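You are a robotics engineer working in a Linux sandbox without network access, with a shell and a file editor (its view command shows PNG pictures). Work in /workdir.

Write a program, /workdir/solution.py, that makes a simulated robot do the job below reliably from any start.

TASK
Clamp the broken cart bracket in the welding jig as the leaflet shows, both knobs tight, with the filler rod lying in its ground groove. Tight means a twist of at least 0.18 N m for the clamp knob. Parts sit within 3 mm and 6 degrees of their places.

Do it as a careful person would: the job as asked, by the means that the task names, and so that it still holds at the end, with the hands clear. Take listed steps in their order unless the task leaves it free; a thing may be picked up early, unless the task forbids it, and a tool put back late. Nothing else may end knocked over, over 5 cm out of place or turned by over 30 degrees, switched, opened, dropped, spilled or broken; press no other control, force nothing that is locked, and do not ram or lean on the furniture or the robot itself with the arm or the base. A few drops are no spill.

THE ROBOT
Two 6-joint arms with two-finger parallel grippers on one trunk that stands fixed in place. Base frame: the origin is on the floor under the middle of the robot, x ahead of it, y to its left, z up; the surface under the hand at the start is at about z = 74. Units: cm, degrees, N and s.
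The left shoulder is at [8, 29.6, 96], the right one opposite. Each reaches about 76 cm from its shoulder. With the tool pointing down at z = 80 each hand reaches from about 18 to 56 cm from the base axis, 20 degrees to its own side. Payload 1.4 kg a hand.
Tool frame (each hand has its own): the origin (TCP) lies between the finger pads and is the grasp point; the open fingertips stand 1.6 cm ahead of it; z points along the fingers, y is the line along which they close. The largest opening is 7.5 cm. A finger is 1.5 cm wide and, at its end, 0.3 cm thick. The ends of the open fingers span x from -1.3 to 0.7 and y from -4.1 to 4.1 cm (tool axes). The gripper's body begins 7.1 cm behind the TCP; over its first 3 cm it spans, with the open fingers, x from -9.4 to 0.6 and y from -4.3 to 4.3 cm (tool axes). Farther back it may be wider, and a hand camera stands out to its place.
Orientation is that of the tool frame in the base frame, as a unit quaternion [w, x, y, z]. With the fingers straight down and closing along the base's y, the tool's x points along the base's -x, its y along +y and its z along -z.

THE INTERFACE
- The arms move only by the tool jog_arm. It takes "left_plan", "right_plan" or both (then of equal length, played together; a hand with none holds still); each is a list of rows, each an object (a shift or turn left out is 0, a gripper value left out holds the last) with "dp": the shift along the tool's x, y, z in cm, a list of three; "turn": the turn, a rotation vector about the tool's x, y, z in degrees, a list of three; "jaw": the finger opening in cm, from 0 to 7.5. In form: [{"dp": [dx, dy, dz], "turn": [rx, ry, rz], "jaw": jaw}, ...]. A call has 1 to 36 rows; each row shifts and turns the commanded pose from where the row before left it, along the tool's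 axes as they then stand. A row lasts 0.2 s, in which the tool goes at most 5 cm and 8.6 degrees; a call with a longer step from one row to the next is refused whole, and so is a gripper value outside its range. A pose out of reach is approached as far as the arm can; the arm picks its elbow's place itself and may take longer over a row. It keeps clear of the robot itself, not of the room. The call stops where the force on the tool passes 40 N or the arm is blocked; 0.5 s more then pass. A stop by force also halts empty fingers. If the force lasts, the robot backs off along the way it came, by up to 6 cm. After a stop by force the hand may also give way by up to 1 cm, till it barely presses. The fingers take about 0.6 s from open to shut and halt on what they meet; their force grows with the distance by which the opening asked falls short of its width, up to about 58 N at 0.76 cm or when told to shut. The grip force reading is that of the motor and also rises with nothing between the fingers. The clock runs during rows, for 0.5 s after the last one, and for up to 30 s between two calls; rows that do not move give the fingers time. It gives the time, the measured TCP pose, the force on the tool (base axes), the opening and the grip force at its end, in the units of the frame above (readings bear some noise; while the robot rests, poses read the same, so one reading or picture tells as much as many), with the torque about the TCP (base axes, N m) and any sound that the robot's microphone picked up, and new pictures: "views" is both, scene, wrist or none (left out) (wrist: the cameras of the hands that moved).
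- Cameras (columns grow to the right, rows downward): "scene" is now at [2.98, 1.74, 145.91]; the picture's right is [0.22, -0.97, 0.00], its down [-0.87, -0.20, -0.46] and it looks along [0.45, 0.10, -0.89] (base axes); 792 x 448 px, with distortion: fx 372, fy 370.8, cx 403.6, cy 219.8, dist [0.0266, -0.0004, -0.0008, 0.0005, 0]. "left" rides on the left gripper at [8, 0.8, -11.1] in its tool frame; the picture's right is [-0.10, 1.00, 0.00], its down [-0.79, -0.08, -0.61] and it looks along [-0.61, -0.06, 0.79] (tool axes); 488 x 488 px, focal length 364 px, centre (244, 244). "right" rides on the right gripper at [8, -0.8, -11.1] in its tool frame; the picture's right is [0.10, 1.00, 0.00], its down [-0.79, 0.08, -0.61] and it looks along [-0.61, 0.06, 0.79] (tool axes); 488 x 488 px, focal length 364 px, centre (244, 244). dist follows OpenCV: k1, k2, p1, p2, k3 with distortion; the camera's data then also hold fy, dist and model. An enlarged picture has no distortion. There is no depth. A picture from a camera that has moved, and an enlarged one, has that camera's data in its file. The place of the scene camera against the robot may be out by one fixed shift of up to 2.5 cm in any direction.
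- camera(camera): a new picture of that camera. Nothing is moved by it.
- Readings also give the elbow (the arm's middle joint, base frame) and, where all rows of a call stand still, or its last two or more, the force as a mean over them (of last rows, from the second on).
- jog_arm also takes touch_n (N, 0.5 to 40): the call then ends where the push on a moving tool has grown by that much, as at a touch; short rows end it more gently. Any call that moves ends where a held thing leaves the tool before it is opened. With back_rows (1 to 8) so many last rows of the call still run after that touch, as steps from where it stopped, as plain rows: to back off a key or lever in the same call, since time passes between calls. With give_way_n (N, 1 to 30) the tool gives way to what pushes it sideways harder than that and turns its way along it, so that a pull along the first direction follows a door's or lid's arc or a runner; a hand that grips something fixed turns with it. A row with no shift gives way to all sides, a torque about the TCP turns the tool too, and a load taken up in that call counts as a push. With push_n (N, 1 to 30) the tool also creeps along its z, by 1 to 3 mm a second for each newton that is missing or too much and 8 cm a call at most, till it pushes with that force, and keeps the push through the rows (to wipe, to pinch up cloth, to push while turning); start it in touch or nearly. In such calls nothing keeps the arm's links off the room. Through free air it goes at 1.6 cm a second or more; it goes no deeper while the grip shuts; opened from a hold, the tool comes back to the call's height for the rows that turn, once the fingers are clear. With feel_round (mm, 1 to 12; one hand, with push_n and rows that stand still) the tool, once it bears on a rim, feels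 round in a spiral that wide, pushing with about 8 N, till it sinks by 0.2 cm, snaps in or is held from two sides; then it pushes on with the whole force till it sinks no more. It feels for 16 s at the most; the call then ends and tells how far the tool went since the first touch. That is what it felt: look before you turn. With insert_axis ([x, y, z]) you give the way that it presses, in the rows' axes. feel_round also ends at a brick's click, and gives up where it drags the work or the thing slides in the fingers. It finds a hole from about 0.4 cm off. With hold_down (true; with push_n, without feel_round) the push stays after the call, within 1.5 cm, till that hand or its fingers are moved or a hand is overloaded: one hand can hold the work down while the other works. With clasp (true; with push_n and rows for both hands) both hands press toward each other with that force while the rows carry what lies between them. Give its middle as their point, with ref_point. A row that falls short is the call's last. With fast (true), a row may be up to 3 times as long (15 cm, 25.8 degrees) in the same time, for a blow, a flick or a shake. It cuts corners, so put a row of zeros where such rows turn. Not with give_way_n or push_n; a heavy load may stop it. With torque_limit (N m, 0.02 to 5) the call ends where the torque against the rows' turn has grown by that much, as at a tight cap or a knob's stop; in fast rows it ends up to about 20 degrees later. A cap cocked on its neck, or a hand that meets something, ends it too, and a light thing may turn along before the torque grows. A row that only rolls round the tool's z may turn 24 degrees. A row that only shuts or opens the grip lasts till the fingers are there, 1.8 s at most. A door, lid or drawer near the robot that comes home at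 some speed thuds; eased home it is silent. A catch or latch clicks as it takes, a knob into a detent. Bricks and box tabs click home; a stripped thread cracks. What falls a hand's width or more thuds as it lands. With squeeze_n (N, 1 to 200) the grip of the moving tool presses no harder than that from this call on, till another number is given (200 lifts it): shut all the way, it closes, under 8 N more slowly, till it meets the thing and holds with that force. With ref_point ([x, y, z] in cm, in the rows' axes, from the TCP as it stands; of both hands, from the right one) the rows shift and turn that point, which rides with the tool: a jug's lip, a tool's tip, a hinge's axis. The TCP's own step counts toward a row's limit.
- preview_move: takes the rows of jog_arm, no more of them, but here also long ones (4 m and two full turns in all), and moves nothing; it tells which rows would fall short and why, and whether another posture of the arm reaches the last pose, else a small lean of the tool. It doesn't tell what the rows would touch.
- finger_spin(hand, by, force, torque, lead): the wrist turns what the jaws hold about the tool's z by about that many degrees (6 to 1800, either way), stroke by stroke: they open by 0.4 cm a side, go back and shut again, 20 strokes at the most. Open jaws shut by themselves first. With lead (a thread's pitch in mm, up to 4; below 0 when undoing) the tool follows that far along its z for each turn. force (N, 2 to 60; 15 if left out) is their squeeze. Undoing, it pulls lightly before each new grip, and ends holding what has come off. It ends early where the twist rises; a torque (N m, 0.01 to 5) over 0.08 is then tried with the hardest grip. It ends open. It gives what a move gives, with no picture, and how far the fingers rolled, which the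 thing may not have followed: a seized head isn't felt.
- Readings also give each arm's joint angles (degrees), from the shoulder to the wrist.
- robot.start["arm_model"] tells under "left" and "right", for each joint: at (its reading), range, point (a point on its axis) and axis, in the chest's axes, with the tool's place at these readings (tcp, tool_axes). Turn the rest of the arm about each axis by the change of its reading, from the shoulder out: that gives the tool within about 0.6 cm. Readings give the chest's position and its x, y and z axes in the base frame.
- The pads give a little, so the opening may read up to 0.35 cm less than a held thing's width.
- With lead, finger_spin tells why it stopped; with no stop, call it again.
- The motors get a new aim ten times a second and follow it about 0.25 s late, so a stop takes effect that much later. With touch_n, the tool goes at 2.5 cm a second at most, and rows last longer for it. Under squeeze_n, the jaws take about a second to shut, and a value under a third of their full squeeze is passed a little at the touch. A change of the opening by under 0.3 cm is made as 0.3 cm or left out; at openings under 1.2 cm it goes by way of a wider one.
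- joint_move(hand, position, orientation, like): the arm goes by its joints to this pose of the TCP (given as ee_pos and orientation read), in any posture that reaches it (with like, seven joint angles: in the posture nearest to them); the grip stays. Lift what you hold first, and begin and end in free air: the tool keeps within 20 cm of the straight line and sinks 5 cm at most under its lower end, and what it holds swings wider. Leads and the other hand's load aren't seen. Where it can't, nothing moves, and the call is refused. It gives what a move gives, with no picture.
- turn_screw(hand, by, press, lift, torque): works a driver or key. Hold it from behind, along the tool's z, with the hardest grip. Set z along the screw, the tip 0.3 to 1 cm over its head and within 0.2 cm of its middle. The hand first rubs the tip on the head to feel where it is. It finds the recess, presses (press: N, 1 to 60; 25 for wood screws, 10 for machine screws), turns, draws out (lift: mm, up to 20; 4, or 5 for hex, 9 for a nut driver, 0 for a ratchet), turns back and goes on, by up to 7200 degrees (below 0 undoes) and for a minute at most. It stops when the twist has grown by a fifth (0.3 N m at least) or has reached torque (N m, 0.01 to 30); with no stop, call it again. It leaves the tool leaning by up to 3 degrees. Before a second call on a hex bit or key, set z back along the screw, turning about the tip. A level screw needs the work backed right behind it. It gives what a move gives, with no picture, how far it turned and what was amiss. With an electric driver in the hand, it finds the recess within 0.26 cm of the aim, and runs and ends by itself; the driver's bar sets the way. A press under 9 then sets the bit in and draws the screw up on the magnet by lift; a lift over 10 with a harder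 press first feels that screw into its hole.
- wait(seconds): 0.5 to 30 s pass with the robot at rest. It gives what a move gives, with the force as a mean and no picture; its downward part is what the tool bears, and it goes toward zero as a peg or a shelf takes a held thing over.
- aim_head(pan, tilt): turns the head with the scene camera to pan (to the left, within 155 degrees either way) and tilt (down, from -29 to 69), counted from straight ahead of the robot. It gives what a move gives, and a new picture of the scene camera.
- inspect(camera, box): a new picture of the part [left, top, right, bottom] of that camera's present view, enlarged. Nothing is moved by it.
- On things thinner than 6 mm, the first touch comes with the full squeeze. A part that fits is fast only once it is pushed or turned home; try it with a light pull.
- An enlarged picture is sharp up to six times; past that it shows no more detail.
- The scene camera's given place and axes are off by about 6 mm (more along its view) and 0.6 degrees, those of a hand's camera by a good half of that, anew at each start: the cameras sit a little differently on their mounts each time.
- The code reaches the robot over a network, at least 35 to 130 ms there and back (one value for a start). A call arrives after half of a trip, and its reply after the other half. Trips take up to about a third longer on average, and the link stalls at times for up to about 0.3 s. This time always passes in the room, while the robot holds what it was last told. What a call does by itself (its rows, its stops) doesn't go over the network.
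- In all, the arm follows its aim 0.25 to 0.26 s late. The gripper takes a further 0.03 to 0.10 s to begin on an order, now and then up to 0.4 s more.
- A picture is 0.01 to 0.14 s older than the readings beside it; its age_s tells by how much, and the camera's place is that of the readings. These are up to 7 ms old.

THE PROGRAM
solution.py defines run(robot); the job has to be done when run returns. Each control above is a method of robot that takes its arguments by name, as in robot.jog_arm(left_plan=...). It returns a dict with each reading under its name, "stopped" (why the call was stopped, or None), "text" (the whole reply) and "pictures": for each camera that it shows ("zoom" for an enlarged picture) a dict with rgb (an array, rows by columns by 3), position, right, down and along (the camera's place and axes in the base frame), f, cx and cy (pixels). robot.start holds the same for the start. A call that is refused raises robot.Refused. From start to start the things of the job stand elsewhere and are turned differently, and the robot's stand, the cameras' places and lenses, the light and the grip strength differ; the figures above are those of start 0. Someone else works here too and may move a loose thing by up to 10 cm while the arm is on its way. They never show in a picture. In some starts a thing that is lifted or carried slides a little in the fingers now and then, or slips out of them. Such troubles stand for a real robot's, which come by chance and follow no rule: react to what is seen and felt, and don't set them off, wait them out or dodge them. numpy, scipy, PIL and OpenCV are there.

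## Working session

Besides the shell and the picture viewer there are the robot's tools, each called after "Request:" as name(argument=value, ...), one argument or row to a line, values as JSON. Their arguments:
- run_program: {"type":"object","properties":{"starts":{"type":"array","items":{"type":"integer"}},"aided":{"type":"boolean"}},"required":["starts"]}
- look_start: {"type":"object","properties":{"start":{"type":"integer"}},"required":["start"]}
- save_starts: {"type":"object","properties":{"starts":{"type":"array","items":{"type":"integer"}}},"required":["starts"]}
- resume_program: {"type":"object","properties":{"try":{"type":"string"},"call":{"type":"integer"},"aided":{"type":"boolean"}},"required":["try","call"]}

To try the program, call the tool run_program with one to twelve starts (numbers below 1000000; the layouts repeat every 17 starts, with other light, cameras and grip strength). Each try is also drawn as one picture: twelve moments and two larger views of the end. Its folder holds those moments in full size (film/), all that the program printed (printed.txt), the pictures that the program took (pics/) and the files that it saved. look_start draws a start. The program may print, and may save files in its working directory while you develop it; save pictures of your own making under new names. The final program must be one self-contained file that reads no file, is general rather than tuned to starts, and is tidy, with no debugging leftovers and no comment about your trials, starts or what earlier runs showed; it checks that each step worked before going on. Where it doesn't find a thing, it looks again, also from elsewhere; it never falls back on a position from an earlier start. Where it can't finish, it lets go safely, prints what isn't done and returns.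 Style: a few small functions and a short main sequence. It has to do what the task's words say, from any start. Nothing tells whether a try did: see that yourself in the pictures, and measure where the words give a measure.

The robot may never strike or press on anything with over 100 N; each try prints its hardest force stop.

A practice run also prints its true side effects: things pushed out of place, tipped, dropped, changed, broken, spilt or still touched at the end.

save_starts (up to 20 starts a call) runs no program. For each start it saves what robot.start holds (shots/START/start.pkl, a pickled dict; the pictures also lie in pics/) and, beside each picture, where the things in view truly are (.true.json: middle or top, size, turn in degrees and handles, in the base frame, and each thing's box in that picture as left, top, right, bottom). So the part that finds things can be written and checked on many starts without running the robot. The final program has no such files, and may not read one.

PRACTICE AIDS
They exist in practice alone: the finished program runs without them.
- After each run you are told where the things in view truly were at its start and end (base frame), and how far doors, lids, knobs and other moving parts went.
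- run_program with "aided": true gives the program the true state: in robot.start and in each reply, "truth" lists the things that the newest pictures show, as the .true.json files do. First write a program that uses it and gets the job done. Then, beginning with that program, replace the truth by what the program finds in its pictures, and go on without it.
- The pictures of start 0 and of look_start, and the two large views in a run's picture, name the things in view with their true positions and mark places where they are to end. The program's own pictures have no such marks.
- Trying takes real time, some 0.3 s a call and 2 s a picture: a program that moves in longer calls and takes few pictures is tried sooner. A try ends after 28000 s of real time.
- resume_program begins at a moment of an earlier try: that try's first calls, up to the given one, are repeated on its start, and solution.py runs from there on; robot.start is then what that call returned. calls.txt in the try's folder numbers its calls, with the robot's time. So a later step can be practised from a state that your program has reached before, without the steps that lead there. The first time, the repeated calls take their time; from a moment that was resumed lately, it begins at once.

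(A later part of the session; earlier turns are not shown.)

```bash
cd /workdir && cat src/d_vision* src/e_survey*
```

```text
# ---------------------------------------------------------------- pictures

BORDER = 150


class View:
    """A picture, the pose of its camera, how far that may be off, and what is known to stand in the way."""

    def __init__(self, picture, camera=None, slack=0.4):
        self.image = cv2.GaussianBlur(picture["rgb"].astype(np.float32), (0, 0), 0.7)
        self.gain = 150 / max(float(np.percentile(self.image, 95)), 30)
        self.image *= self.gain
        self.size = np.array(self.image.shape[1::-1])
        self.focal, self.centre = picture["f"], np.array([picture["cx"], picture["cy"]]) - 0.5
        self.camera = camera_pose(picture) if camera is None else camera
        self.slack, self.screen, self.maps = slack, Shape(), []

    def pixels(self, points):
        ahead = apply(inv(self.camera), points)
        return self.centre + self.focal * ahead[..., :2] / np.maximum(ahead[..., 2:], 1e-3)

    def ground(self, pixel, z):
        """The point at height z that a pixel shows."""
        ray = self.camera[:3, :3] @ np.r_[(pixel - self.centre) / self.focal, 1]
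        return self.camera[:3, 3] + ray * (z - self.camera[2, 3]) / ray[2]

    def colours(self, pixels):
        pixels = pixels.astype(np.float32)
        return cv2.remap(self.image, pixels[..., 0], pixels[..., 1], cv2.INTER_LINEAR, borderMode=cv2.BORDER_REPLICATE)

    def inside(self, pixels, border=3):
        return ((pixels > border) & (pixels < self.size - 1 - border)).all(-1)

    def scale(self, point):
        """Pixels to the cm at this point."""
        return self.focal / norm(point - self.camera[:3, 3])

    def visible(self, shape, others=Shape()):
        """The rows of the shape's edges that show in the picture."""
        edges, eye = shape.edges, self.camera[:3, 3]
        sight = eye - edges[:, :3]
        first, second = (sight * edges[:, 6:9]).sum(1) > 0, (sight * edges[:, 9:12]).sum(1) > 0
        edges = edges[((first ^ second) | (first & (edges[:, 12] > 0))) & self.inside(self.pixels(edges[:, :3]))]
        for screen, margin in ((shape, -0.03), (others, -0.03), (self.screen, 0.1)):
            edges = edges[~screen.hides(edges[:, :3], eye, margin)]
        return edges

    def trace(self, edges, T=np.eye(4)):
        """The places, pixels, picture normals and weights of edge rows at pose T."""
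        points = apply(T, edges[:, :3])
        pixels = self.pixels(points)
        along = 100 * (self.pixels(points + 0.01 * edges[:, 3:6] @ T[:3, :3].T) - pixels)
        return points, pixels, unit(along) @ [[0, 1], [-1, 0]], np.minimum(norm(along) * edges[:, 13] / 3, 1)

    def find_edges(self, pixels, normals, reach):
        """How many pixels along each normal the picture's edge lies, and how clear it is (0 to 1)."""
        steps = np.arange(-int(reach) - 3, int(reach) + 4)
        lines = pixels[:, None] + steps[:, None] * normals[:, None]
        sideways = (normals @ [[0, -1], [1, 0]])[:, None]
        profile = sum(self.colours(lines + s * sideways) for s in (-1.5, 0, 1.5)) / 3
        slope = norm(profile[:, 2:] - profile[:, :-2]) / np.sqrt(3)
        before, here, after = slope[:, :-2], slope[:, 1:-1], slope[:, 2:]
        peaks = np.where((here >= before) & (here > after), here, 0)
        best = np.arange(len(pixels)), (peaks * np.exp(-1.4 * (steps[2:-2] / reach) ** 2)).argmax(1)
        between = (after - before)[best] / np.maximum(2 * (2 * here - before - after)[best], 1e-3)
        return steps[2:-2][best[1]] + np.clip(between, -0.5, 0.5), peaks[best] ** 2 / (peaks[best] ** 2 + 64)

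    def edge_maps(self):
        """How much each pixel looks like an edge, for eight directions, with a border around the picture."""
        if not self.maps:
            image = cv2.GaussianBlur(self.image, (0, 0), 0.8)
            dx, dy = cv2.Sobel(image, -1, 1, 0) / 4, cv2.Sobel(image, -1, 0, 1) / 4
            slopes = [norm(dx * c + dy * s) for c, s in circle(1, angles=np.arange(8) * 22.5).astype(np.float32)]
            clear = [np.maximum(slopes[k] - slopes[k - 4], 0) ** 2 for k in range(8)]
            self.maps = [np.pad(cv2.GaussianBlur(m / (m + 150), (0, 0), 1.5), BORDER, constant_values=0.1) for m in clear]
        return self.maps

    def best_shift(self, edges, reach):
        """The shift in pixels that lays the most of these edge rows on edges of the picture, and its score."""
        _, pixels, normals, weights = self.trace(edges[::1 + len(edges) // 250])
        maps, reach = self.edge_maps(), min(reach, BORDER)
        directions = np.round(np.arctan2(normals[:, 1], normals[:, 0]) * 8 / np.pi).astype(int) % 8
        corners, total = pixels.round().astype(int) + BORDER - reach, np.zeros((2 * reach + 1,) * 2, np.float32)
        for (u, v), direction, weight in zip(corners.tolist(), directions.tolist(), weights.tolist()):
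            total += weight * maps[direction][v:v + 2 * reach + 1, u:u + 2 * reach + 1]
        _, score, _, place = cv2.minMaxLoc(total)
        return np.array(place) - reach, score / (weights.sum() + 1)


def camera_pose(picture):
    axes = np.array([picture["right"], picture["down"], picture["along"]]).T
    return pose(picture["position"], Rotation.from_matrix(axes).as_matrix())


def fit(shape, expected, views, covariance, reach=0.4, others=Shape(), start=None):
    """Lay the shape's edges on those of the pictures, near a pose that is known with that covariance.

    Gives the pose, the share of the edges that agree, and the information that the pictures hold.
    """
    T, prior = expected if start is None else start, np.linalg.inv(covariance)
    for step, narrowing in enumerate((1, 1, 0.7, 0.5, 0.35, 0.25, 0.15, 0.1, 0.1)):
        if step in (0, 3):
            seen = [Shape(view.visible(shape.at(T), others)).at(inv(T)).edges for view in views]
        information, pull, agreeing, total = np.zeros((6, 6)), prior @ motion_between(T, expected), 0, 5
        for view, edges in zip(views, seen):
            if len(edges):
                points, pixels, normals, weights = view.trace(edges, T)
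                span = max(2.5, reach * narrowing * view.scale(points.mean(0)))
                offsets, clear = view.find_edges(pixels, normals, span)
                rates = 100 * ((view.pixels(points[:, None] + 0.01 * np.eye(3)) - pixels[:, None]) * normals[:, None]).sum(2)
                slopes = np.c_[np.radians(np.cross(points - T[:3, 3], rates)), rates]
                trust = weights * clear / (1 + (2 * offsets / span) ** 2) ** 2
                information += slopes.T @ (slopes * trust[:, None])
                pull += slopes.T @ (trust * offsets)
                agreeing, total = agreeing + weights @ (clear * (abs(offsets) < 1.5)), total + weights.sum()
        T = moved(T, np.linalg.solve(information + prior, pull))
    return T, agreeing / total, information


def sweep(shape, expected, view, covariance, distance, turns=(0,), others=Shape()):
    """Like fit, for a shape that may be that far off across the picture, and turned in it."""
    place, sight = expected[:3, 3], unit(expected[:3, 3] - view.camera[:3, 3])
    depth, starts = apply(inv(view.camera), place)[2], [expected]
    for turn in turns:
        T = moved(expected, np.r_[turn * sight, 0, 0, 0])
        edges = view.visible(shape.at(T), others)
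        if len(edges):
            shift, _ = view.best_shift(edges, int(distance * view.scale(place)))
            starts.append(pose(view.camera[:3, :2] @ shift * depth / view.focal) @ T)
    fits = [fit(shape, expected, [view], covariance, 0.3 + distance / 10, others, T) for T in starts]
    return max(fits, key=lambda result: result[1])


def fuse(shape, expected, views, covariance, distance, others=Shape()):
    """Like sweep for several pictures, whose cameras may each be a little off. Gives the pose and its score."""
    T, opinions = expected, {}
    for view in views + views:
        if view in opinions:
            seen, score, information = fit(shape, T, [view], spread(2, 0.2), 0.25, others)
        else:
            seen, score, information = sweep(shape, T, view, covariance, distance, others=others)
        sight = np.r_[0, 0, 0, seen[:3, 3] - view.camera[:3, 3]] / 200
        doubt = np.linalg.inv(information / 6 + 1e-3 * np.eye(6)) + spread(0.3, view.slack) + np.outer(sight, sight)
        opinions[view] = seen, np.linalg.inv(doubt), score
        weighed = [(expected, np.linalg.inv(covariance), 0), *opinions.values()]
        pull = sum(weight @ motion_between(T, seen) for seen, weight, _ in weighed)
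        T = moved(T, np.linalg.solve(sum(weight for _, weight, _ in weighed), pull))
    return T, np.mean([score for _, _, score in opinions.values()])


def search(shape, period, view, place, reach):
    """The likeliest poses, at any heading, of a shape that lies within reach of a place on the table."""
    middle, scale = shape.middle(), view.scale(np.r_[place, TABLE])
    step = np.degrees(5 / (scale * norm(shape.corners() - middle)[..., None].max()))
    pixel = view.pixels(np.r_[place, TABLE])
    found = []
    for yaw in np.linspace(0, period, int(period / step) + 1, endpoint=False):
        def showing_at(pixel):
            return flat(*view.ground(pixel, TABLE + middle[2]), yaw) @ pose(-middle)

        edges = view.visible(shape.at(showing_at(pixel)))
        if len(edges) > 10:
            shift, score = view.best_shift(edges, int(reach * scale))
            found.append((score, showing_at(pixel + shift)))
    return sorted(found, key=lambda item: -item[0])


def enlarge(robot, camera, whole, point, width):
    """A new picture of what lies within this width around a point, out of a camera's whole view."""
    size = whole.size * np.clip(width * whole.scale(point) / whole.size[1], 1 / 6, 1)
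    corner = np.clip(whole.pixels(point) - size / 2, 0, whole.size - size)
    box = [int(round(n)) for n in (*corner, *(corner + size))]
    return robot.inspect(camera=camera, box=box)["pictures"]["zoom"]
# ---------------------------------------------------------------- the table as the head sees it

CELL = 0.25
CORNER = np.array([0.0, -66.0])
CELLS = np.stack(np.mgrid[CORNER[0]:92:CELL, CORNER[1]:66:CELL], -1)
NEAR = norm(abs(CELLS) - (6, 30)) < 80    # the cells that an arm may get to
TINTS = {"wood": (0, 0), "red": (0.62, -0.2), "copper": (0.32, -0.28), "blue": (-0.57, 0.68),
         "grey": (-0.16, 0.31), "green": (-0.85, -0.3)}
TRUNK = np.where(CELLS[..., 0] < 15.3, 85.0, TABLE)    # the height of the plate that the arms stand on
ON_TABLE = spread([0.01, 0.01, 4], [0.5, 0.5, 0.02])


def cells_under(points):
    mask = np.zeros(CELLS.shape[:2], np.uint8)
    hull = cv2.convexHull(((points[:, 1::-1] - CORNER[::-1]) * 16 / CELL).round().astype(np.int32))
    return cv2.fillConvexPoly(mask, hull, 1, shift=4) > 0


def height_map(shape):
    heights = np.full(CELLS.shape[:2], TABLE)
    for corners, _ in shape.solids:
        cells = cells_under(corners)
        heights[cells] = np.maximum(heights[cells], corners[:, 2].max())
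    return heights


def grown(mask, distance):
    return cv2.distanceTransform((~mask).astype(np.uint8), cv2.DIST_L2, 3) * CELL <= distance


class Overview:
    """Pictures of the whole table, and the colour of each of its cells."""

    def __init__(self, views):
        self.views, self.eye = views, views[0].camera[:3, 3]
        points = np.dstack([CELLS, np.full(CELLS.shape[:2], TABLE)])
        rgb = np.zeros(points.shape, np.float32)
        for view in views:
            pixels = view.pixels(points)
            rgb = np.where(view.inside(pixels, 1)[..., None], view.colours(pixels) / view.gain, rgb)
        self.colours = logs = np.log(cv2.GaussianBlur(rgb, (0, 0), 0.6) + 4)
        tint = logs[..., ::2] - logs[..., 1:2]
        middle = (abs(CELLS - (44, 0)) < (14, 40)).all(-1)
        tint -= np.median(tint[middle], 0)
        nearest = norm(tint[..., None, :] - np.array(list(TINTS.values()))).argmin(-1)
        self.masks = {name: nearest == k for k, name in enumerate(TINTS)}
        plain = ((norm(cv2.GaussianBlur(tint, (0, 0), 1)) < 0.13)
                 & (ndimage.gaussian_gradient_magnitude(logs[..., 1], 2) < 0.035))
        patches, _ = ndimage.label(~grown(~plain, 0.3))
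        bright = logs[..., 1] > np.median(logs[middle, 1]) - 0.25
        table = np.bincount(patches[bright], minlength=patches.max() + 1) * CELL ** 2 > 60
        self.bare = grown(table[patches] & (patches > 0), 0.8)
        self.top = cells_under(CELLS[self.bare])

    def covered_by(self, shape):
        """The cells that the shape hides from the head."""
        def cast(points):
            return self.eye + (points - self.eye) * (TABLE - self.eye[2]) / (points[:, 2:] - self.eye[2])

        return np.any([cells_under(cast(corners)) for corners, _ in shape.solids], axis=0)

    def changed(self, colours):
        return norm(self.colours - colours) > 0.25

    def view_of(self, point):
        return min(self.views, key=lambda view: abs(view.pixels(point) / view.size - 0.5).max())

    def spots(self, mask, size, bare=0.35):
        """The middles of the patches of a mask that are about this wide, with that share of bare table around."""
        def share(cells, width):
            return cv2.GaussianBlur(cells.astype(np.float32), (0, 0), width / CELL, borderType=cv2.BORDER_REPLICATE)

        density = share(mask, size / 2) - share(mask, 2 * size)
        peaks = (density == ndimage.maximum_filter(density, int(2 * size / CELL))) & (density > 0.1)
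        return CELLS[peaks & (share(self.bare, 2 * size) >= bare) & NEAR]

    def find(self, kind, shape, taken):
        """The pose of a thing that stands upright on the table outside the taken cells, or None."""
        colour = ~self.bare if kind in HOLDERS else self.masks[COLOUR.get(kind, "grey")]
        best = (0.55, None)
        for spot in self.spots(colour & ~grown(taken, 0.4), 2):
            view = self.view_of(np.r_[spot, TABLE])
            for _, T in search(shape, PERIOD.get(kind, 360), view, spot, 3.2)[:2]:
                T, score, _ = fit(shape, T, self.views, ON_TABLE)
                cells = self.covered_by(shape.at(T))
                if score > best[0] and taken[cells].mean() < 0.3 and colour[cells].mean() > 0.4:
                    best = (score, T)
        DBG('   found', kind, best[0], None if best[1] is None else (best[1][:2, 3], round(heading(best[1]))))
        return best[1]

    def clutter(self, known):
        """A safe height for every cell, for what stands there besides the known things."""
        unknown = ~self.bare & ~grown(known, 1.3)
        unknown = grown(~grown(~unknown, 0.6), 0.8)
        wide = grown(~grown(~unknown, 7), 10) & unknown
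        heights = TABLE + np.where(wide, 40.0, np.where(unknown, 6.0, 0.0))
        front = (self.bare[:, abs(CELLS[0, :, 1]) < 30].mean(1) > 0.3).argmax() + int(1.5 / CELL)
        heights[:front] = TABLE + 40 * wide[front + int(4 / CELL)] * (abs(CELLS[0, :, 1]) > 40)
        return np.maximum(heights, TRUNK)
```

```bash
cd /workdir && cat src/f_arm* src/g_bench*
```

```text
# ---------------------------------------------------------------- the arms

UPPER_ARM, FOREARM = 26.4, 25.22
ERROR_SPREAD = np.r_[1.5, 1.2, 1.2, 4, 1.5, 1.5, 0.15, 0.25, 0.3, 0.3, 0.5, 0.5, 0.1, 2, 2, 1, 0.1, 0.1, 0.1]


def posture(side, T):
    """For tool poses: the joints' places and axes, and how many cm (or 5 degrees) are left to a limit."""
    x, z = T[..., :3, 0], T[..., :3, 2]
    base = np.broadcast_to([6.0, 30.0 * side, 96.0], x.shape)
    hand = T[..., :3, 3] - 16.63 * z - 4.4 * x
    out = unit((hand - base) * [1, 1, 0])
    across = np.cross(UP, out)
    link = unit(z - across * (z * across).sum(-1, keepdims=True))
    swivel = np.cross(across, link)
    shoulder, wrist = base + 2 * out, hand - 7.4 * link
    span, line = norm(wrist - shoulder)[..., None], unit(wrist - shoulder)
    along = np.minimum((UPPER_ARM ** 2 - FOREARM ** 2 + span ** 2) / (2 * span), UPPER_ARM)
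    elbow = shoulder + along * line + np.sqrt(np.maximum(UPPER_ARM ** 2 - along ** 2, 0)) * np.cross(line, across)

    def angle(a, b, axis):
        return np.degrees(np.arctan2((np.cross(a, b) * axis).sum(-1), (a * b).sum(-1)))

    spare = np.min([UPPER_ARM + FOREARM - span[..., 0],
                    (88 - abs(angle(wrist - elbow, link, across) - 13.76)) / 5,
                    (88 - abs(angle(link, z, swivel))) / 5,
                    (118 - abs(angle(swivel, x, z))) / 5], axis=0)
    places = np.stack([base, shoulder, elbow, wrist, hand, hand], -2)
    return places, np.stack([0 * x + UP, across, across, across, swivel, z], -2), spare


class Arm:
    """One arm. Its readings are off by errors that it learns from pictures; `pose` is the corrected one."""

    def __init__(self, robot, name):
        self.robot, self.name, self.side = robot, name, SIDE[name]
        self.base = np.array([6.0, 30.0 * self.side, 96.0])
        self.home = tool((22, 32 * self.side, 107), -25 * self.side, 36)
        self.mount = camera_pose({"position": [8.05, 0.78 * self.side, -11.05],
                                  "right": [-0.0975 * self.side, 0.9952, 0],
                                  "down": [-0.787, -0.0771 * self.side, -0.612],
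                                  "along": [-0.609, -0.0597 * self.side, 0.7908]})
        self.lens = robot.camera(camera=name)["pictures"][name]
        self.errors, self.sightings = np.zeros(len(ERROR_SPREAD)), []
        self.note(robot.start)
        self.aim, self.load = self.read, None

    def note(self, reply):
        w, x, y, z = reply[self.name + "_orientation"]
        self.read = pose(reply[self.name + "_ee_pos"], Rotation.from_quat([x, y, z, w]).as_matrix())
        self.opening = reply[self.name + "_width"]
        self.force = np.array(reply[self.name + "_wrist_force"])
        self.moment = np.array(reply[self.name + "_moment"])
        return reply

    @property
    def pose(self):
        return self.truly(self.read)

    @property
    def mean_pose(self):
        """The same on average: a stretched arm sways slowly about its aim."""
        return self.truly(self.aim if posture(self.side, self.aim)[2] < 0.6 else self.read)

    def truly(self, read, change=0):
        """The true poses for read ones.

        The errors are an offset of each joint, the sag of the middle joints, a turn and a shift of
        the base, and a shift of the tool.
        """
        offsets, sag, base_turn, base_shift, shift = np.split(self.errors + change, [6, 10, 13, 16])
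        places, axes, _ = posture(self.side, read)
        loads = (np.cross((read @ (-3, 0, -9, 1))[..., None, :3] - places, -UP) * axes).sum(-1) / 10
        turns, T = (offsets + np.r_[0, sag, 0] * loads)[..., None] * axes, read @ pose(shift)
        for k in reversed(range(6)):
            T = about(places[..., k, :], turns[..., k, :]) @ T
        return pose(base_shift) @ about(self.base, base_turn) @ T

    def reading_for(self, target):
        read = target
        for _ in range(3):
            read = read @ np.linalg.inv(self.truly(read)) @ target
        return read

    def spare(self, targets):
        """How much reach is left at these true poses."""
        return posture(self.side, self.reading_for(targets))[2]

    def eased(self, read, spare):
        """A read pose shifted or tipped in the arm's plane till it has that much reach left, as far as this helps."""
        while True:
            out = unit((read[:3, 3] - self.base) * (1, 1, 0))
            tips = about(read[:3, 3], np.outer((-0.3, 0.3), np.cross(UP, out)))
            choices = np.array([np.eye(4), pose(-0.2 * out), pose(0.2 * out), *tips]) @ read
            spares = posture(self.side, choices)[2]
            if spares[0] > min(spare, spares.max() - 0.02):
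                return read
            read = choices[spares.argmax()]

    def learn(self, seen, known, information):
        """Take into account that a thing at a known pose showed at another."""
        weight = np.linalg.inv(np.linalg.inv(information / 10 + 0.01 * np.eye(6)) + spread(0.15, 0.08))
        self.sightings.append((self.read, inv(self.pose) @ seen, known, weight))
        for _ in range(3):
            curvature, pull = np.diag(ERROR_SPREAD ** -2), -self.errors / ERROR_SPREAD ** 2
            for read, relative, known, weight in self.sightings:
                shown = self.truly(read) @ relative
                slopes = np.array([motion_between(shown, self.truly(read, change) @ relative) / 0.01
                                   for change in 0.01 * np.eye(len(ERROR_SPREAD))])
                curvature = curvature + slopes @ weight @ slopes.T
                pull = pull + slopes @ weight @ motion_between(shown, known)
            self.errors = self.errors + np.linalg.solve(curvature, pull)

    def look(self, point=None, width=None):
        """A picture from the hand: the whole of it, or a part this wide around a point."""
        camera = self.pose @ self.mount
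        if point is None:
            picture = self.robot.camera(camera=self.name)["pictures"][self.name]
        else:
            picture = enlarge(self.robot, self.name, View(self.lens, camera), point, width)
        view = View(picture, camera, 0.12)
        view.screen = (fingers(self.opening) + PALM).at(self.pose)
        return view

    def viewpoint(self, point, yaw, tilt, distance):
        """The tool pose from which the hand's camera sees a point clear of the fingers."""
        T = tool((0, 0, 0), yaw, tilt)
        return pose(point - apply(T @ self.mount, distance * unit(UP - Y / 4))) @ T

    def reaches(self, aims):
        """Whether the arm can go through these read poses."""
        rows = rows_through([self.read, *aims[:-1:1 + len(aims) // 30], aims[-1]])
        return "short" not in self.robot.preview_move(**{self.name + "_plan": rows})["text"]

    def follow(self, aims, rest=1, jaw=None, **options):
        """Lead the arm's aim through these read poses, a row each, and let it rest: longer where it is stretched."""
        rest += 10 * (len(aims) > 0 and posture(self.side, aims[-1])[2] < 1.2)
        aims = [self.aim, *aims] + [(aims or [self.aim])[-1]] * rest
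        rows = rows_through(aims)
        if jaw is not None:
            rows[0]["jaw"] = float(np.clip(jaw, 0, 7.5))
        for first in range(0, len(rows), 36):
            reply = self.note(self.robot.jog_arm(**{self.name + "_plan": rows[first:first + 36]}, **options))
            if self.load and ("left the tool" in (reply["stopped"] or "") or self.opening < 0.2):
                DBG('   DROP', self.load.kind, self.opening, tool_numbers(self.pose))
                self.load.pose, self.load, self.aim = self.pose @ self.load.hold, None, self.read
                raise Trouble("a part slipped out of the fingers")
            if reply["stopped"] or "out of reach" in reply["text"]:
                DBG('   short', [l for l in reply["text"].split(chr(10)) if 'row' in l], motion_between(self.read, aims[-1]))
                self.aim = self.read
                return False
        self.aim = aims[-1]
        return True

    def way(self, targets, spare=0.5):
        """The aims that lead through these true poses, bent where the arm would have too little reach left."""
        ends = [self.read] + [self.reading_for(T) for T in targets]
        aims = [self.read] + [self.eased(aim, spare) for A, B in zip(ends, ends[1:]) for aim in path_between(A, B)]
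        return [aim for A, B in zip(aims, aims[1:]) for aim in path_between(A, B, 1.45)]

    def move(self, *targets, spare=0.5, **options):
        self.aim = self.read
        return self.follow(self.way(targets, spare), **options)

    def nudge(self, target, origin=None, pace=0.3, **options):
        """Move the aim by as much as lies between two true poses; the first is the hand's if left out."""
        start = self.read if origin is None else self.reading_for(origin)
        end = moved(self.aim, motion_between(start, self.reading_for(target)))
        return self.follow(path_between(self.aim, self.eased(end, 0.15), pace), **options)

    def grip(self, opening, **options):
        self.load = None
        self.follow([], jaw=opening, **options)


def rows_through(poses):
    steps = [inv(A) @ B for A, B in zip(poses, poses[1:])]
    return [{"dp": step[:3, 3].tolist(), "turn": rotvec(step[:3, :3]).tolist()} for step in steps]


def path_between(A, B, pace=1.0):
    """Tool poses from A to B that keep a held thing level, a row apart."""
    a, b = tool_numbers(A), tool_numbers(B)
    count = int(max(norm((b - a)[:3]) / 3.2, norm((b - a)[3:]) / 5.5) / pace) + 1
    shares = np.linspace(0, 1, count + 1)[1:]
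    shares -= np.sin(2 * np.pi * shares) / 20
    return [tool(n[:3], *n[3:]) for n in a + shares[:, None] * (b - a)]
# ---------------------------------------------------------------- the bench

class Thing:
    """A part or a holder. `pose` is where it was last, and `seen` whether it is known to be there now.

    `examined` is whether that comes from a close look, `sighting` its pose and the table's colours
    when it was last seen, `seat` the holder and the slot that it is in, `hold` its pose in the frame
    of the tool that has it, and `failed` the arms and grasps with which moving it has gone wrong.
    """

    def __init__(self, kind, seat=None):
        self.kind, self.shape, self.seat = kind, SHAPES[kind], seat
        self.pose, self.seen, self.examined, self.placed = None, False, False, False
        self.sighting, self.hold, self.failed = None, None, []

    def astray(self):
        """Whether it may have fallen or rolled, so that only a close look tells how it lies."""
        if self.pose is None or self.seat or self.placed:
            return False
        return self.kind in ("pin", "rod") or self.pose[2, 2] < 0.99 or self.pose[2, 3] > TABLE + 0.3


class Bench:
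    """The robot and what it knows of the jig, the parts and the table."""

    def __init__(self, robot):
        self.robot = robot
        self.arms = [Arm(robot, name) for name in SIDE]
        self.jig, self.head, self.head_error = None, None, np.eye(4)
        self.table, self.clutter, self.first_colours = None, None, None
        self.things = [Thing(kind) for kind in ("block", "heel", "strap", "strap", "round", "square", "knob", "knob")]
        for kind, (content, slots) in HOLDERS.items():
            holder = Thing(kind)
            self.things += [holder] + [Thing(content, (holder, slot)) for slot in slots]

    def other(self, arm):
        return self.arms[arm is self.arms[0]]

    def look(self, point, width):
        """A picture from the head of what lies within this width around a point."""
        picture = enlarge(self.robot, "scene", self.head, np.asarray(point, float), width)
        return View(picture, self.head_error @ camera_pose(picture))

    def overview(self):
        corners = self.head.pixels(np.array([[x, y, TABLE] for x in (16, 84) for y in (-56, 56)]))
        low, high = np.maximum(corners.min(0), 0), np.minimum(corners.max(0), self.head.size)
        views = []
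        for tile in itertools.product((0, 0.47), repeat=2):
            corner = low + tile * (high - low)
            box = [int(n) for n in (*corner, *(corner + 0.53 * (high - low)))]
            picture = self.robot.inspect(camera="scene", box=box)["pictures"]["zoom"]
            views.append(View(picture, self.head_error @ camera_pose(picture)))
        return Overview(views)

    def find_jig(self):
        """Find the jig, and put the head camera's pose right by it."""
        for pan, tilt in ((0, 58), (8, 54), (-8, 62)):
            self.head = View(self.robot.aim_head(pan=pan, tilt=tilt)["pictures"]["scene"])
            overview, shape = self.overview(), SHAPES["jig"]
            guesses = [T for spot in overview.spots(overview.masks["grey"], 8)
                       for _, T in search(shape, 360, self.head, spot, 6)[:2]]
            fits = [fit(shape, T, overview.views, spread([0.5, 0.5, 4], [1, 1, 1.5]), 0.8) for T in guesses]
            seen, score, _ = max(fits, key=lambda result: result[1], default=(None, 0, None))
            if score > 0.55:
                seen, _, _ = fit(shape, seen, [self.look(seen[:3, 3] + 2 * UP, 19)], spread(0.5, 1))
                self.jig = flat(*seen[:2, 3], TABLE, heading(seen))
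                self.head_error = self.jig @ inv(seen)
                self.head.camera = self.head_error @ self.head.camera
                return
        raise Trouble("the jig was not found")

    def survey(self):
        """Find the loose things, where they were or else anywhere on the table."""
        self.table = self.overview()
        if self.first_colours is None:
            self.first_colours = self.table.colours
        loose = [thing for thing in self.things if not thing.placed and not thing.seat]
        for thing in loose:
            self.record(thing, None)
            if thing.pose is not None and not thing.astray():
                T, score, _ = fit(self.filled(thing), thing.pose, self.table.views, ON_TABLE)
                self.record(thing, T if score > 0.55 else None)
        for thing in loose:
            if not thing.seen and not thing.astray():
                self.record(thing, self.table.find(thing.kind, self.filled(thing), self.taken()))
        self.clutter = self.table.clutter(self.taken())

    def record(self, thing, T):
        """Note that a thing, with what is in it, was seen at a pose, or not seen."""
        for each, slot in [(thing, np.eye(4))] + [(content, content.seat[1]) for content in self.contents(thing)]:
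            each.seen, each.examined = T is not None, False
            if each.seen:
                each.pose, each.sighting = T @ slot, (T @ slot, self.table.colours)

    def scene(self, without=None):
        """The shape of the jig and of all things that are seen."""
        return sum((t.shape.at(t.pose) for t in self.things if t.seen and t is not without), SHAPES["jig"].at(self.jig))

    def taken(self):
        return self.table.covered_by(self.scene())

    def twins(self, thing):
        return [other for other in self.things if other.seen and other.kind == thing.kind and other is not thing]

    def contents(self, holder):
        return [thing for thing in self.things if thing.seat and thing.seat[0] is holder]

    def filled(self, holder):
        return sum((thing.shape.at(thing.seat[1]) for thing in self.contents(holder)), holder.shape)

    def heights(self, without=None):
        """How high everything but this thing stands in each cell."""
        return np.maximum(self.clutter, height_map(self.scene(without)))

    def fixture(self, without=None):
        """The jig with the parts that are in it, in its own frame."""
        return sum((t.shape.at(inv(self.jig) @ t.pose) for t in self.things if t.placed and t is not without),
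                   SHAPES["jig"])


def calibrate_camera(arm):
    """Find where the hand's camera sits from the fingers in its pictures."""
    covariance = spread(0.25, 0.35)
    for opening in (6.5, 4, 1.5):
        arm.grip(opening)
        view = arm.look()
        view.screen, view.size[1] = Shape(), 320
        seen, score, information = sweep(fingers(arm.opening), arm.pose, view, covariance, 0.8)
        DBG('mount', arm.name, opening, arm.opening, score, (inv(seen) @ view.camera)[:3, 3], view=view, shapes=[fingers(arm.opening).at(seen)])
        if score > 0.3:
            arm.mount = inv(seen) @ view.camera
            covariance = np.linalg.inv(np.linalg.inv(covariance) + information / 10)


def sight_jig(bench, arm, view, distance, turns=(0,)):
    seen, score, information = sweep(bench.fixture(), bench.jig, view, spread(3, 3), distance, turns)
    DBG('jig', arm.name, score, motion_between(bench.jig, seen), view=view, shapes=[bench.fixture().at(seen)])
    if score > 0.4:
        arm.learn(seen, bench.jig, information)
    return score > 0.4


def calibrate(bench, arm):
    """Learn the arm's errors by looking at the jig from several sides."""
    middle = bench.jig[:3, 3] + 3 * UP
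    sight_jig(bench, arm, arm.look(middle, 55), 10, (-6, -3, 0, 3, 6))
    for k, (yaw, tilt, distance) in enumerate(((35, 20, 36), (5, 20, 28), (80, 20, 26), (30, 35, 25))):
        if not arm.move(arm.viewpoint(middle, -yaw * arm.side, tilt, distance), spare=3, rest=8):
            arm.follow([], rest=15)
        if k == 0:
            calibrate_camera(arm)
            arm.grip(7.5)
        sight_jig(bench, arm, arm.look(), 4, (-3, 0, 3))
    arm.move(arm.home, rest=4, jaw=3)
```

```bash
cd /workdir && cat src/h_plan*
```

```text
# ---------------------------------------------------------------- planning

TALL = TABLE + 20
PINCH = np.array([-0.15, 0, 1.1])
# The hand comes to `start` in the thing's frame, where the thing spans that much, and holds it with `grasp`.
Move = collections.namedtuple("Move", "cost thing arm start span opening grasp width end final", defaults=[None] * 9)


def surface(shape, spacing):
    """Points all over the solids of a shape."""
    points = np.vstack([a + share * (corners - a) for corners, _ in shape.solids
                        for a in corners for share in np.linspace(0, 0.5, 7)])
    points = np.vstack([shape.corners(), points])
    return points[np.unique((points / spacing).round(), axis=0, return_index=True)[1]]


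def widened(heights, distance):
    size = 2 * round(distance / CELL) + 1
    return cv2.dilate(heights, cv2.getStructuringElement(cv2.MORPH_ELLIPSE, (size, size)))


def sample(heights, poses, points):
    """For each pose and each of its points: the point's height, and the height of what stands there."""
    places = poses[:, :3, :3] @ points.T + poses[:, :3, 3:]
    cells = [np.clip(((places[:, k] - CORNER[k]) / CELL + 0.5).astype(int), 0, heights.shape[k] - 1) for k in (0, 1)]
    return places[:, 2], heights[cells[0], cells[1]]


def room(heights, poses, points):
    return np.subtract(*sample(heights, poses, points)).min(1)


def shifted(poses, shifts):
    poses = poses.copy()
    poses[:, :3, 3] += shifts
    return poses


BODY = surface(PALM + CAMERA_BOX, 3)
TIPS = {s: surface(finger, 0.7) for s, finger in FINGERS.items()}


def finger_room(heights, tools, openings):
    return np.minimum(*(room(heights, shifted(tools, s * np.c_[openings] / 2 * tools[:, :3, 1]), tips)
                        for s, tips in TIPS.items()))


def centred(tools, shape):
    """Tool poses shifted to the middle of what lies between their fingers, and its width; inf if the palm hits."""
    x, y, z = ((shape.edges[::2, :3] - tools[:, None, :3, 3]) @ tools[:, :3, :3]).T
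    between = (z < 1.7) & (x < 0.7) & (x > 0.728 * z - 2)
    low, high = np.where(between, y, 9).min(0), np.where(between, y, -9).max(0)
    hit = ((z < -4.5) & (x < 1.2) | (z < -8.5)).any(0) | (high < low)
    return shifted(tools, np.c_[low + high] / 2 * tools[:, :3, 1]), np.where(hit, np.inf, high - low)


def pinching(point, yaw, tilt):
    """The tool pose that pinches a point over the ground, with the fingertips a little lower."""
    T = tool((0, 0, 0), yaw, tilt)
    height = max(point[2] - 0.75, 0.05) - apply(T, FINGERS[1].corners())[:, 2].min()
    return pose((*(point - apply(T, PINCH))[:2], height)) @ T


@functools.cache
def grasps_for(kind, fallen):
    """Tool poses in a part's frame, with their widths and prices, for each way in which it may lie."""
    rows = []
    for rest, (point, axis, price) in itertools.product(rests(kind, fallen), GRIPS[kind]):
        closing = rest[:3, :3] @ axis
        if abs(closing[2]) < 0.1:
            grasps = [inv(rest) @ pinching(apply(rest, np.array(point)), bearing(closing) + side, tilt)
                      for side in (-90, 90) for tilt in (*range(-40, 56, 5), 58)]
            grasps, widths = centred(np.array(grasps), SHAPES[kind])
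            rows += [(grasp, width, price) for grasp, width in zip(grasps, widths) if width < widths.min() + 0.1]
    return [np.array(column) for column in zip(*rows)]


class Planner:
    """Chooses the hand and the grasp for a thing, from what the arms reach and what stands in the way.

    A table of costs has a row for each arm and a column for each grasp.
    """

    def __init__(self, bench, thing):
        self.bench, self.thing, self.points = bench, thing, surface(thing.shape, 0.7)
        self.heights = {distance: widened(bench.heights(thing), distance) for distance in (0.25, 0.75, 1.5)}
        own = thing.seen and grown(cells_under(apply(thing.pose, self.points)), 2.5)
        free = (self.heights[0.25] < TABLE + 0.1) & (bench.table.bare | own)
        self.free = cv2.distanceTransform(free.astype(np.uint8), cv2.DIST_L2, 3) * CELL

    def costs(self, tools, widths, rises):
        """The table for these tool poses, which the hand comes down to from that much higher."""
        table = np.full((2, len(tools)), np.inf)
        rows = np.flatnonzero((tools[:, 2, 2] < -0.17) & (abs(tools[:, 2, 1]) < 0.45) & (widths < 6.5))
        rows = rows[finger_room(self.heights[0.25], tools[rows], widths[rows] + 0.5) > -0.05]
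        rows = rows[room(self.heights[0.75], tools[rows], BODY) > 0.25]
        if len(rows):
            tools, above = tools[rows], shifted(tools, np.c_[rises] * UP)[rows]
            spare = np.array([np.minimum(arm.spare(tools), arm.spare(above)) for arm in self.bench.arms])
            table[:, rows] = (np.where(spare > 0.3, 4 * np.exp(-abs(spare) / 1.5), np.inf)
                              + ((np.degrees(np.arcsin(-tools[:, 2, 0])) - 18) / 42) ** 2
                              + 0.7 * (finger_room(self.heights[0.75], tools, widths[rows] + 0.5) < -0.05)
                              + 1.0 * (room(self.heights[1.5], tools, BODY) < 1.5)
                              + 0.2 * np.maximum(20 - (tools[:, 0, :3] @ BODY.T).min(1) - tools[:, 0, 3], 0))
        return table

    def lying_costs(self, T, tools=None, widths=None):
        """The table for the thing lying at a pose: with its grasps, or with these tool poses."""
        tools, widths = (T @ self.grasps, self.widths) if tools is None else (tools, widths)
        return self.costs(tools, widths, apply(T, self.points)[:, 2].max() + 4 - tools[:, 2, 3])

    def goal_costs(self, goal, rise):
        turns = (0, -STROKE / 2, -STROKE) if self.thing.kind == "knob" else (0,)
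        tables = [self.costs(goal @ flat(yaw=turn) @ self.grasps, self.widths, rise) for turn in turns]
        steep = abs((goal @ self.grasps)[:, 2, 0]) > 0.83
        return np.where(steep, np.inf, np.max(tables, axis=0))

    def spots(self, fallen):
        """Poses on free parts of the table in which the thing could be put down."""
        good = (self.free > 3) & (abs(CELLS - (40, 0)) < (17, 36)).all(-1)
        places = CELLS[good][np.argsort(-self.free[good])]
        places = places[np.unique(places // 10, axis=0, return_index=True)[1]]
        yaws = range(0, 360 if fallen else PERIOD.get(self.thing.kind, 360), 30)
        spots = np.reshape([flat(*place, TABLE, yaw) @ rest for rest in rests(self.thing.kind, fallen)
                            for place in places for yaw in yaws], (-1, 4, 4))
        return spots[sample(self.free, spots, self.points)[1].min(1) > 1.5]

    def onward(self, spots, goal_table):
        """For each spot, the table for putting the thing down there and for all the moves that follow."""
        tables = np.array([self.lying_costs(spot) for spot in spots])
        tables += 3 * (spots[:, 2, 2, None, None] < 0.9)
        ends = goal_table
        for _ in range(3):
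            onward = tables + 2 + (tables + self.prices + ends).min((1, 2), keepdims=True)
            ends = np.minimum(goal_table, onward.min(0))
        return onward

    def starts(self, twist):
        """The tool poses, spans and table for taking the thing with fingers that twist it round as they close."""
        T = self.thing.pose
        tools = T @ self.grasps
        twisted = flat(yaw=twist) @ tools
        tools, spans = centred(shifted(twisted, ((tools - twisted) @ np.r_[PINCH, 1])[:, :3]), self.thing.shape.at(T))
        table = self.lying_costs(T, tools, spans + 0.5 * bool(twist)) + self.prices + abs(twist) / 10
        if twist:
            table[:, room(self.heights[0.25], tools @ np.linalg.inv(self.grasps), self.points) < -0.3] = np.inf
        return tools, spans, table

    def cheapest(self, twists, ends, tables, final):
        """The best move to one of these ends that the arm confirms it can reach."""
        tools, spans, starts = map(np.array, zip(*map(self.starts, twists)))
        for _ in range(80):
            totals = starts.min(0) + tables.min(0)
            side, k = np.unravel_index(totals.argmin(), totals.shape)
            arm, t, n = self.bench.arms[side], starts[:, side, k].argmin(), tables[:, side, k].argmin()
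            if totals[side, k] == np.inf:
                break
            openings = spans[t, k] + np.array([0.7, 1.2, 1.8])
            opening = openings[(finger_room(self.heights[0.25], tools[t, [k] * 2], openings[1:]) > -0.05).sum()]
            if not confirmed(arm, tools[t, k], opening):
                starts[t, side, k] = np.inf
            elif not confirmed(arm, ends[n] @ self.grasps[k], self.widths[k] + 1.5):
                tables[n, side, k] = np.inf
            else:
                return Move(totals[side, k], self.thing, arm, inv(self.thing.pose) @ tools[t, k], spans[t, k],
                            opening, self.grasps[k], self.widths[k], ends[n], final)
        return Move(np.inf)

    def push(self, turn, remaining):
        """The best move that pushes the thing one way with shut fingers, to where they can take it."""
        T, middle = self.thing.pose, self.thing.shape.middle()
        way, points = flat(yaw=heading(T) + turn)[:3, 0], apply(T, self.points)
        path = np.array([pose(length * way) @ T for length in range(1, 6)])
        if (room(-widened(-self.heights[0.25], 0.5), path, self.points).min() > -0.3
                and sample(self.free * ~grown(~self.bench.table.top, 3), path, middle[None])[1][-1] > 0.7):
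            tools = np.array([raised(pinching(np.r_[apply(T, middle)[:2], 1.05], bearing(way) + yaw, tilt), TABLE)
                              for yaw in range(0, 360, 90) for tilt in (0, 15, 30)])
            tips = np.array([apply(each, np.vstack(list(TIPS.values()))) for each in tools])
            front = np.where(tips[..., 2] < points[:, 2].max() + 0.3, tips @ way, -np.inf).max(1)
            tools = shifted(tools, np.outer((points @ way).min() - 0.5 - front, way))
            table = np.maximum(*(self.costs(shifted(tools, length * way), np.zeros(len(tools)), 5) for length in (0, 5.5)))
            table += 3 + bool(turn % 90) + (self.lying_costs(path[-1]) + self.prices + remaining).min()
            for side, k in zip(*np.unravel_index(table.argsort(None)[:4], table.shape)):
                if table[side, k] < np.inf and confirmed(self.bench.arms[side], tools[k], 0):
                    return Move(table[side, k], self.thing, self.bench.arms[side], inv(T) @ tools[k], end=path[-1])
        return Move(np.inf)

    def plan(self, goals, rise):
        """The next move toward one of the goals: straight there, to a spot for a new grasp, or a push."""
        fallen = self.thing.pose[2, 2] < 0.9
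        self.grasps, self.widths, prices = grasps_for(self.thing.kind, fallen)
        self.prices = np.array([prices, prices], float)
        for arm, grasp in self.thing.failed:
            self.prices[self.bench.arms.index(arm)] += abs(self.grasps - grasp).max((1, 2)) < 0.3
        tables = np.array([np.where(prices < DEAR, self.goal_costs(goal, rise), np.inf) for goal in goals])
        moves = [self.cheapest([0], goals, tables, True)]
        spots = self.spots(fallen)
        if moves[0].cost > 4.5 and len(spots):
            onward = self.onward(spots, np.min(tables, axis=0))
            moves.append(self.cheapest([0, -15, 15, -30, 30, -45, 45], spots, onward, False))
            if min(move.cost for move in moves) == np.inf and self.thing.pose[2, 3] < TABLE + 3 and not self.thing.seat:
                moves += [self.push(turn, np.min([*tables, *onward], axis=0)) for turn in range(0, 360, 30)]
        return min(moves, key=lambda move: move.cost)


def confirmed(arm, T, opening):
    """Whether the arm's own check lets it come down to a tool pose, with room toward the trunk for this opening."""
    margin = (0.6 + abs(T[0, 1]) * max(opening - arm.opening, 0) / 2) * (T[0, 3] < 38)
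    return arm.reaches([pose((-margin, 0, z)) @ arm.reading_for(T) for z in (4, -0.3)])


def goal_poses(bench, kind, goal):
    """The poses of a part that fill its place, from where the fingers let go of it."""
    yaws = range(0, 36, 12) if kind == "knob" else range(0, 360, 360 if kind == "pin" else PERIOD.get(kind, 360))
    return [bench.jig @ pose(RELEASE.get(kind, 0)) @ goal @ flat(yaw=yaw) for yaw in yaws]


def route(bench, arm, target):
    """The poses of a way up, across and down to a tool pose, around what is too tall to pass over; or None."""
    def between(T, near, far):
        out = (T[:3, 3] - arm.base) * (1, 1, 0)
        return pose(unit(out) * np.clip(norm(out), near, far) - out) @ T

    load = [apply(arm.load.hold, surface(arm.load.shape, 1))] if arm.load else []
    points = np.vstack([BODY, *(tips + 3.75 * s * Y for s, tips in TIPS.items()), *load])
    heights, walls, routes = widened(bench.heights(arm.load), 2.5), widened(bench.clutter, 8), []
    for limits in ((), (30, 54), (34, 47), (36, 40)):
        ends = [arm.pose, *(between(T, *limits) for T in (arm.pose, target) if limits), target]
        path = np.array([T for A, B in zip(ends, ends[1:]) for T in [A, *path_between(A, B, 0.5)]])
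        own, under = sample(heights, path, points)
        cruise = (path[:, 2, 3] + np.where(under < TALL, under + 3 - own, -20).max(1)).max()
        beside_elbow = sample(walls, np.eye(4)[None], posture(arm.side, path)[0][:, 2])[1][0]
        grazes = (((under >= TALL) & (under > own)).any(1) | (beside_elbow >= TALL)).sum()
        routes.append((grazes, [raised(T, max(0, cruise - T[2, 3])) for T in ends] + [target]))
    routes.sort(key=lambda pair: pair[0])
    for grazes, ends in routes:
        DBG('   travel', arm.name, tool_numbers(target), 'hits', grazes, len(ends), 'cruise', ends[-2][2, 3])
        if grazes < routes[0][0] + 5 and arm.reaches(arm.way(ends)):
            return ends


def travel(bench, arm, target, **options):
    ends = route(bench, arm, target)
    if not (ends and arm.move(*ends, **options)):
        raise Trouble(f"the {arm.name} arm did not get to where it should")


def go_home(bench, arm):
    travel(bench, arm, arm.home)
    arm.grip(3)
```

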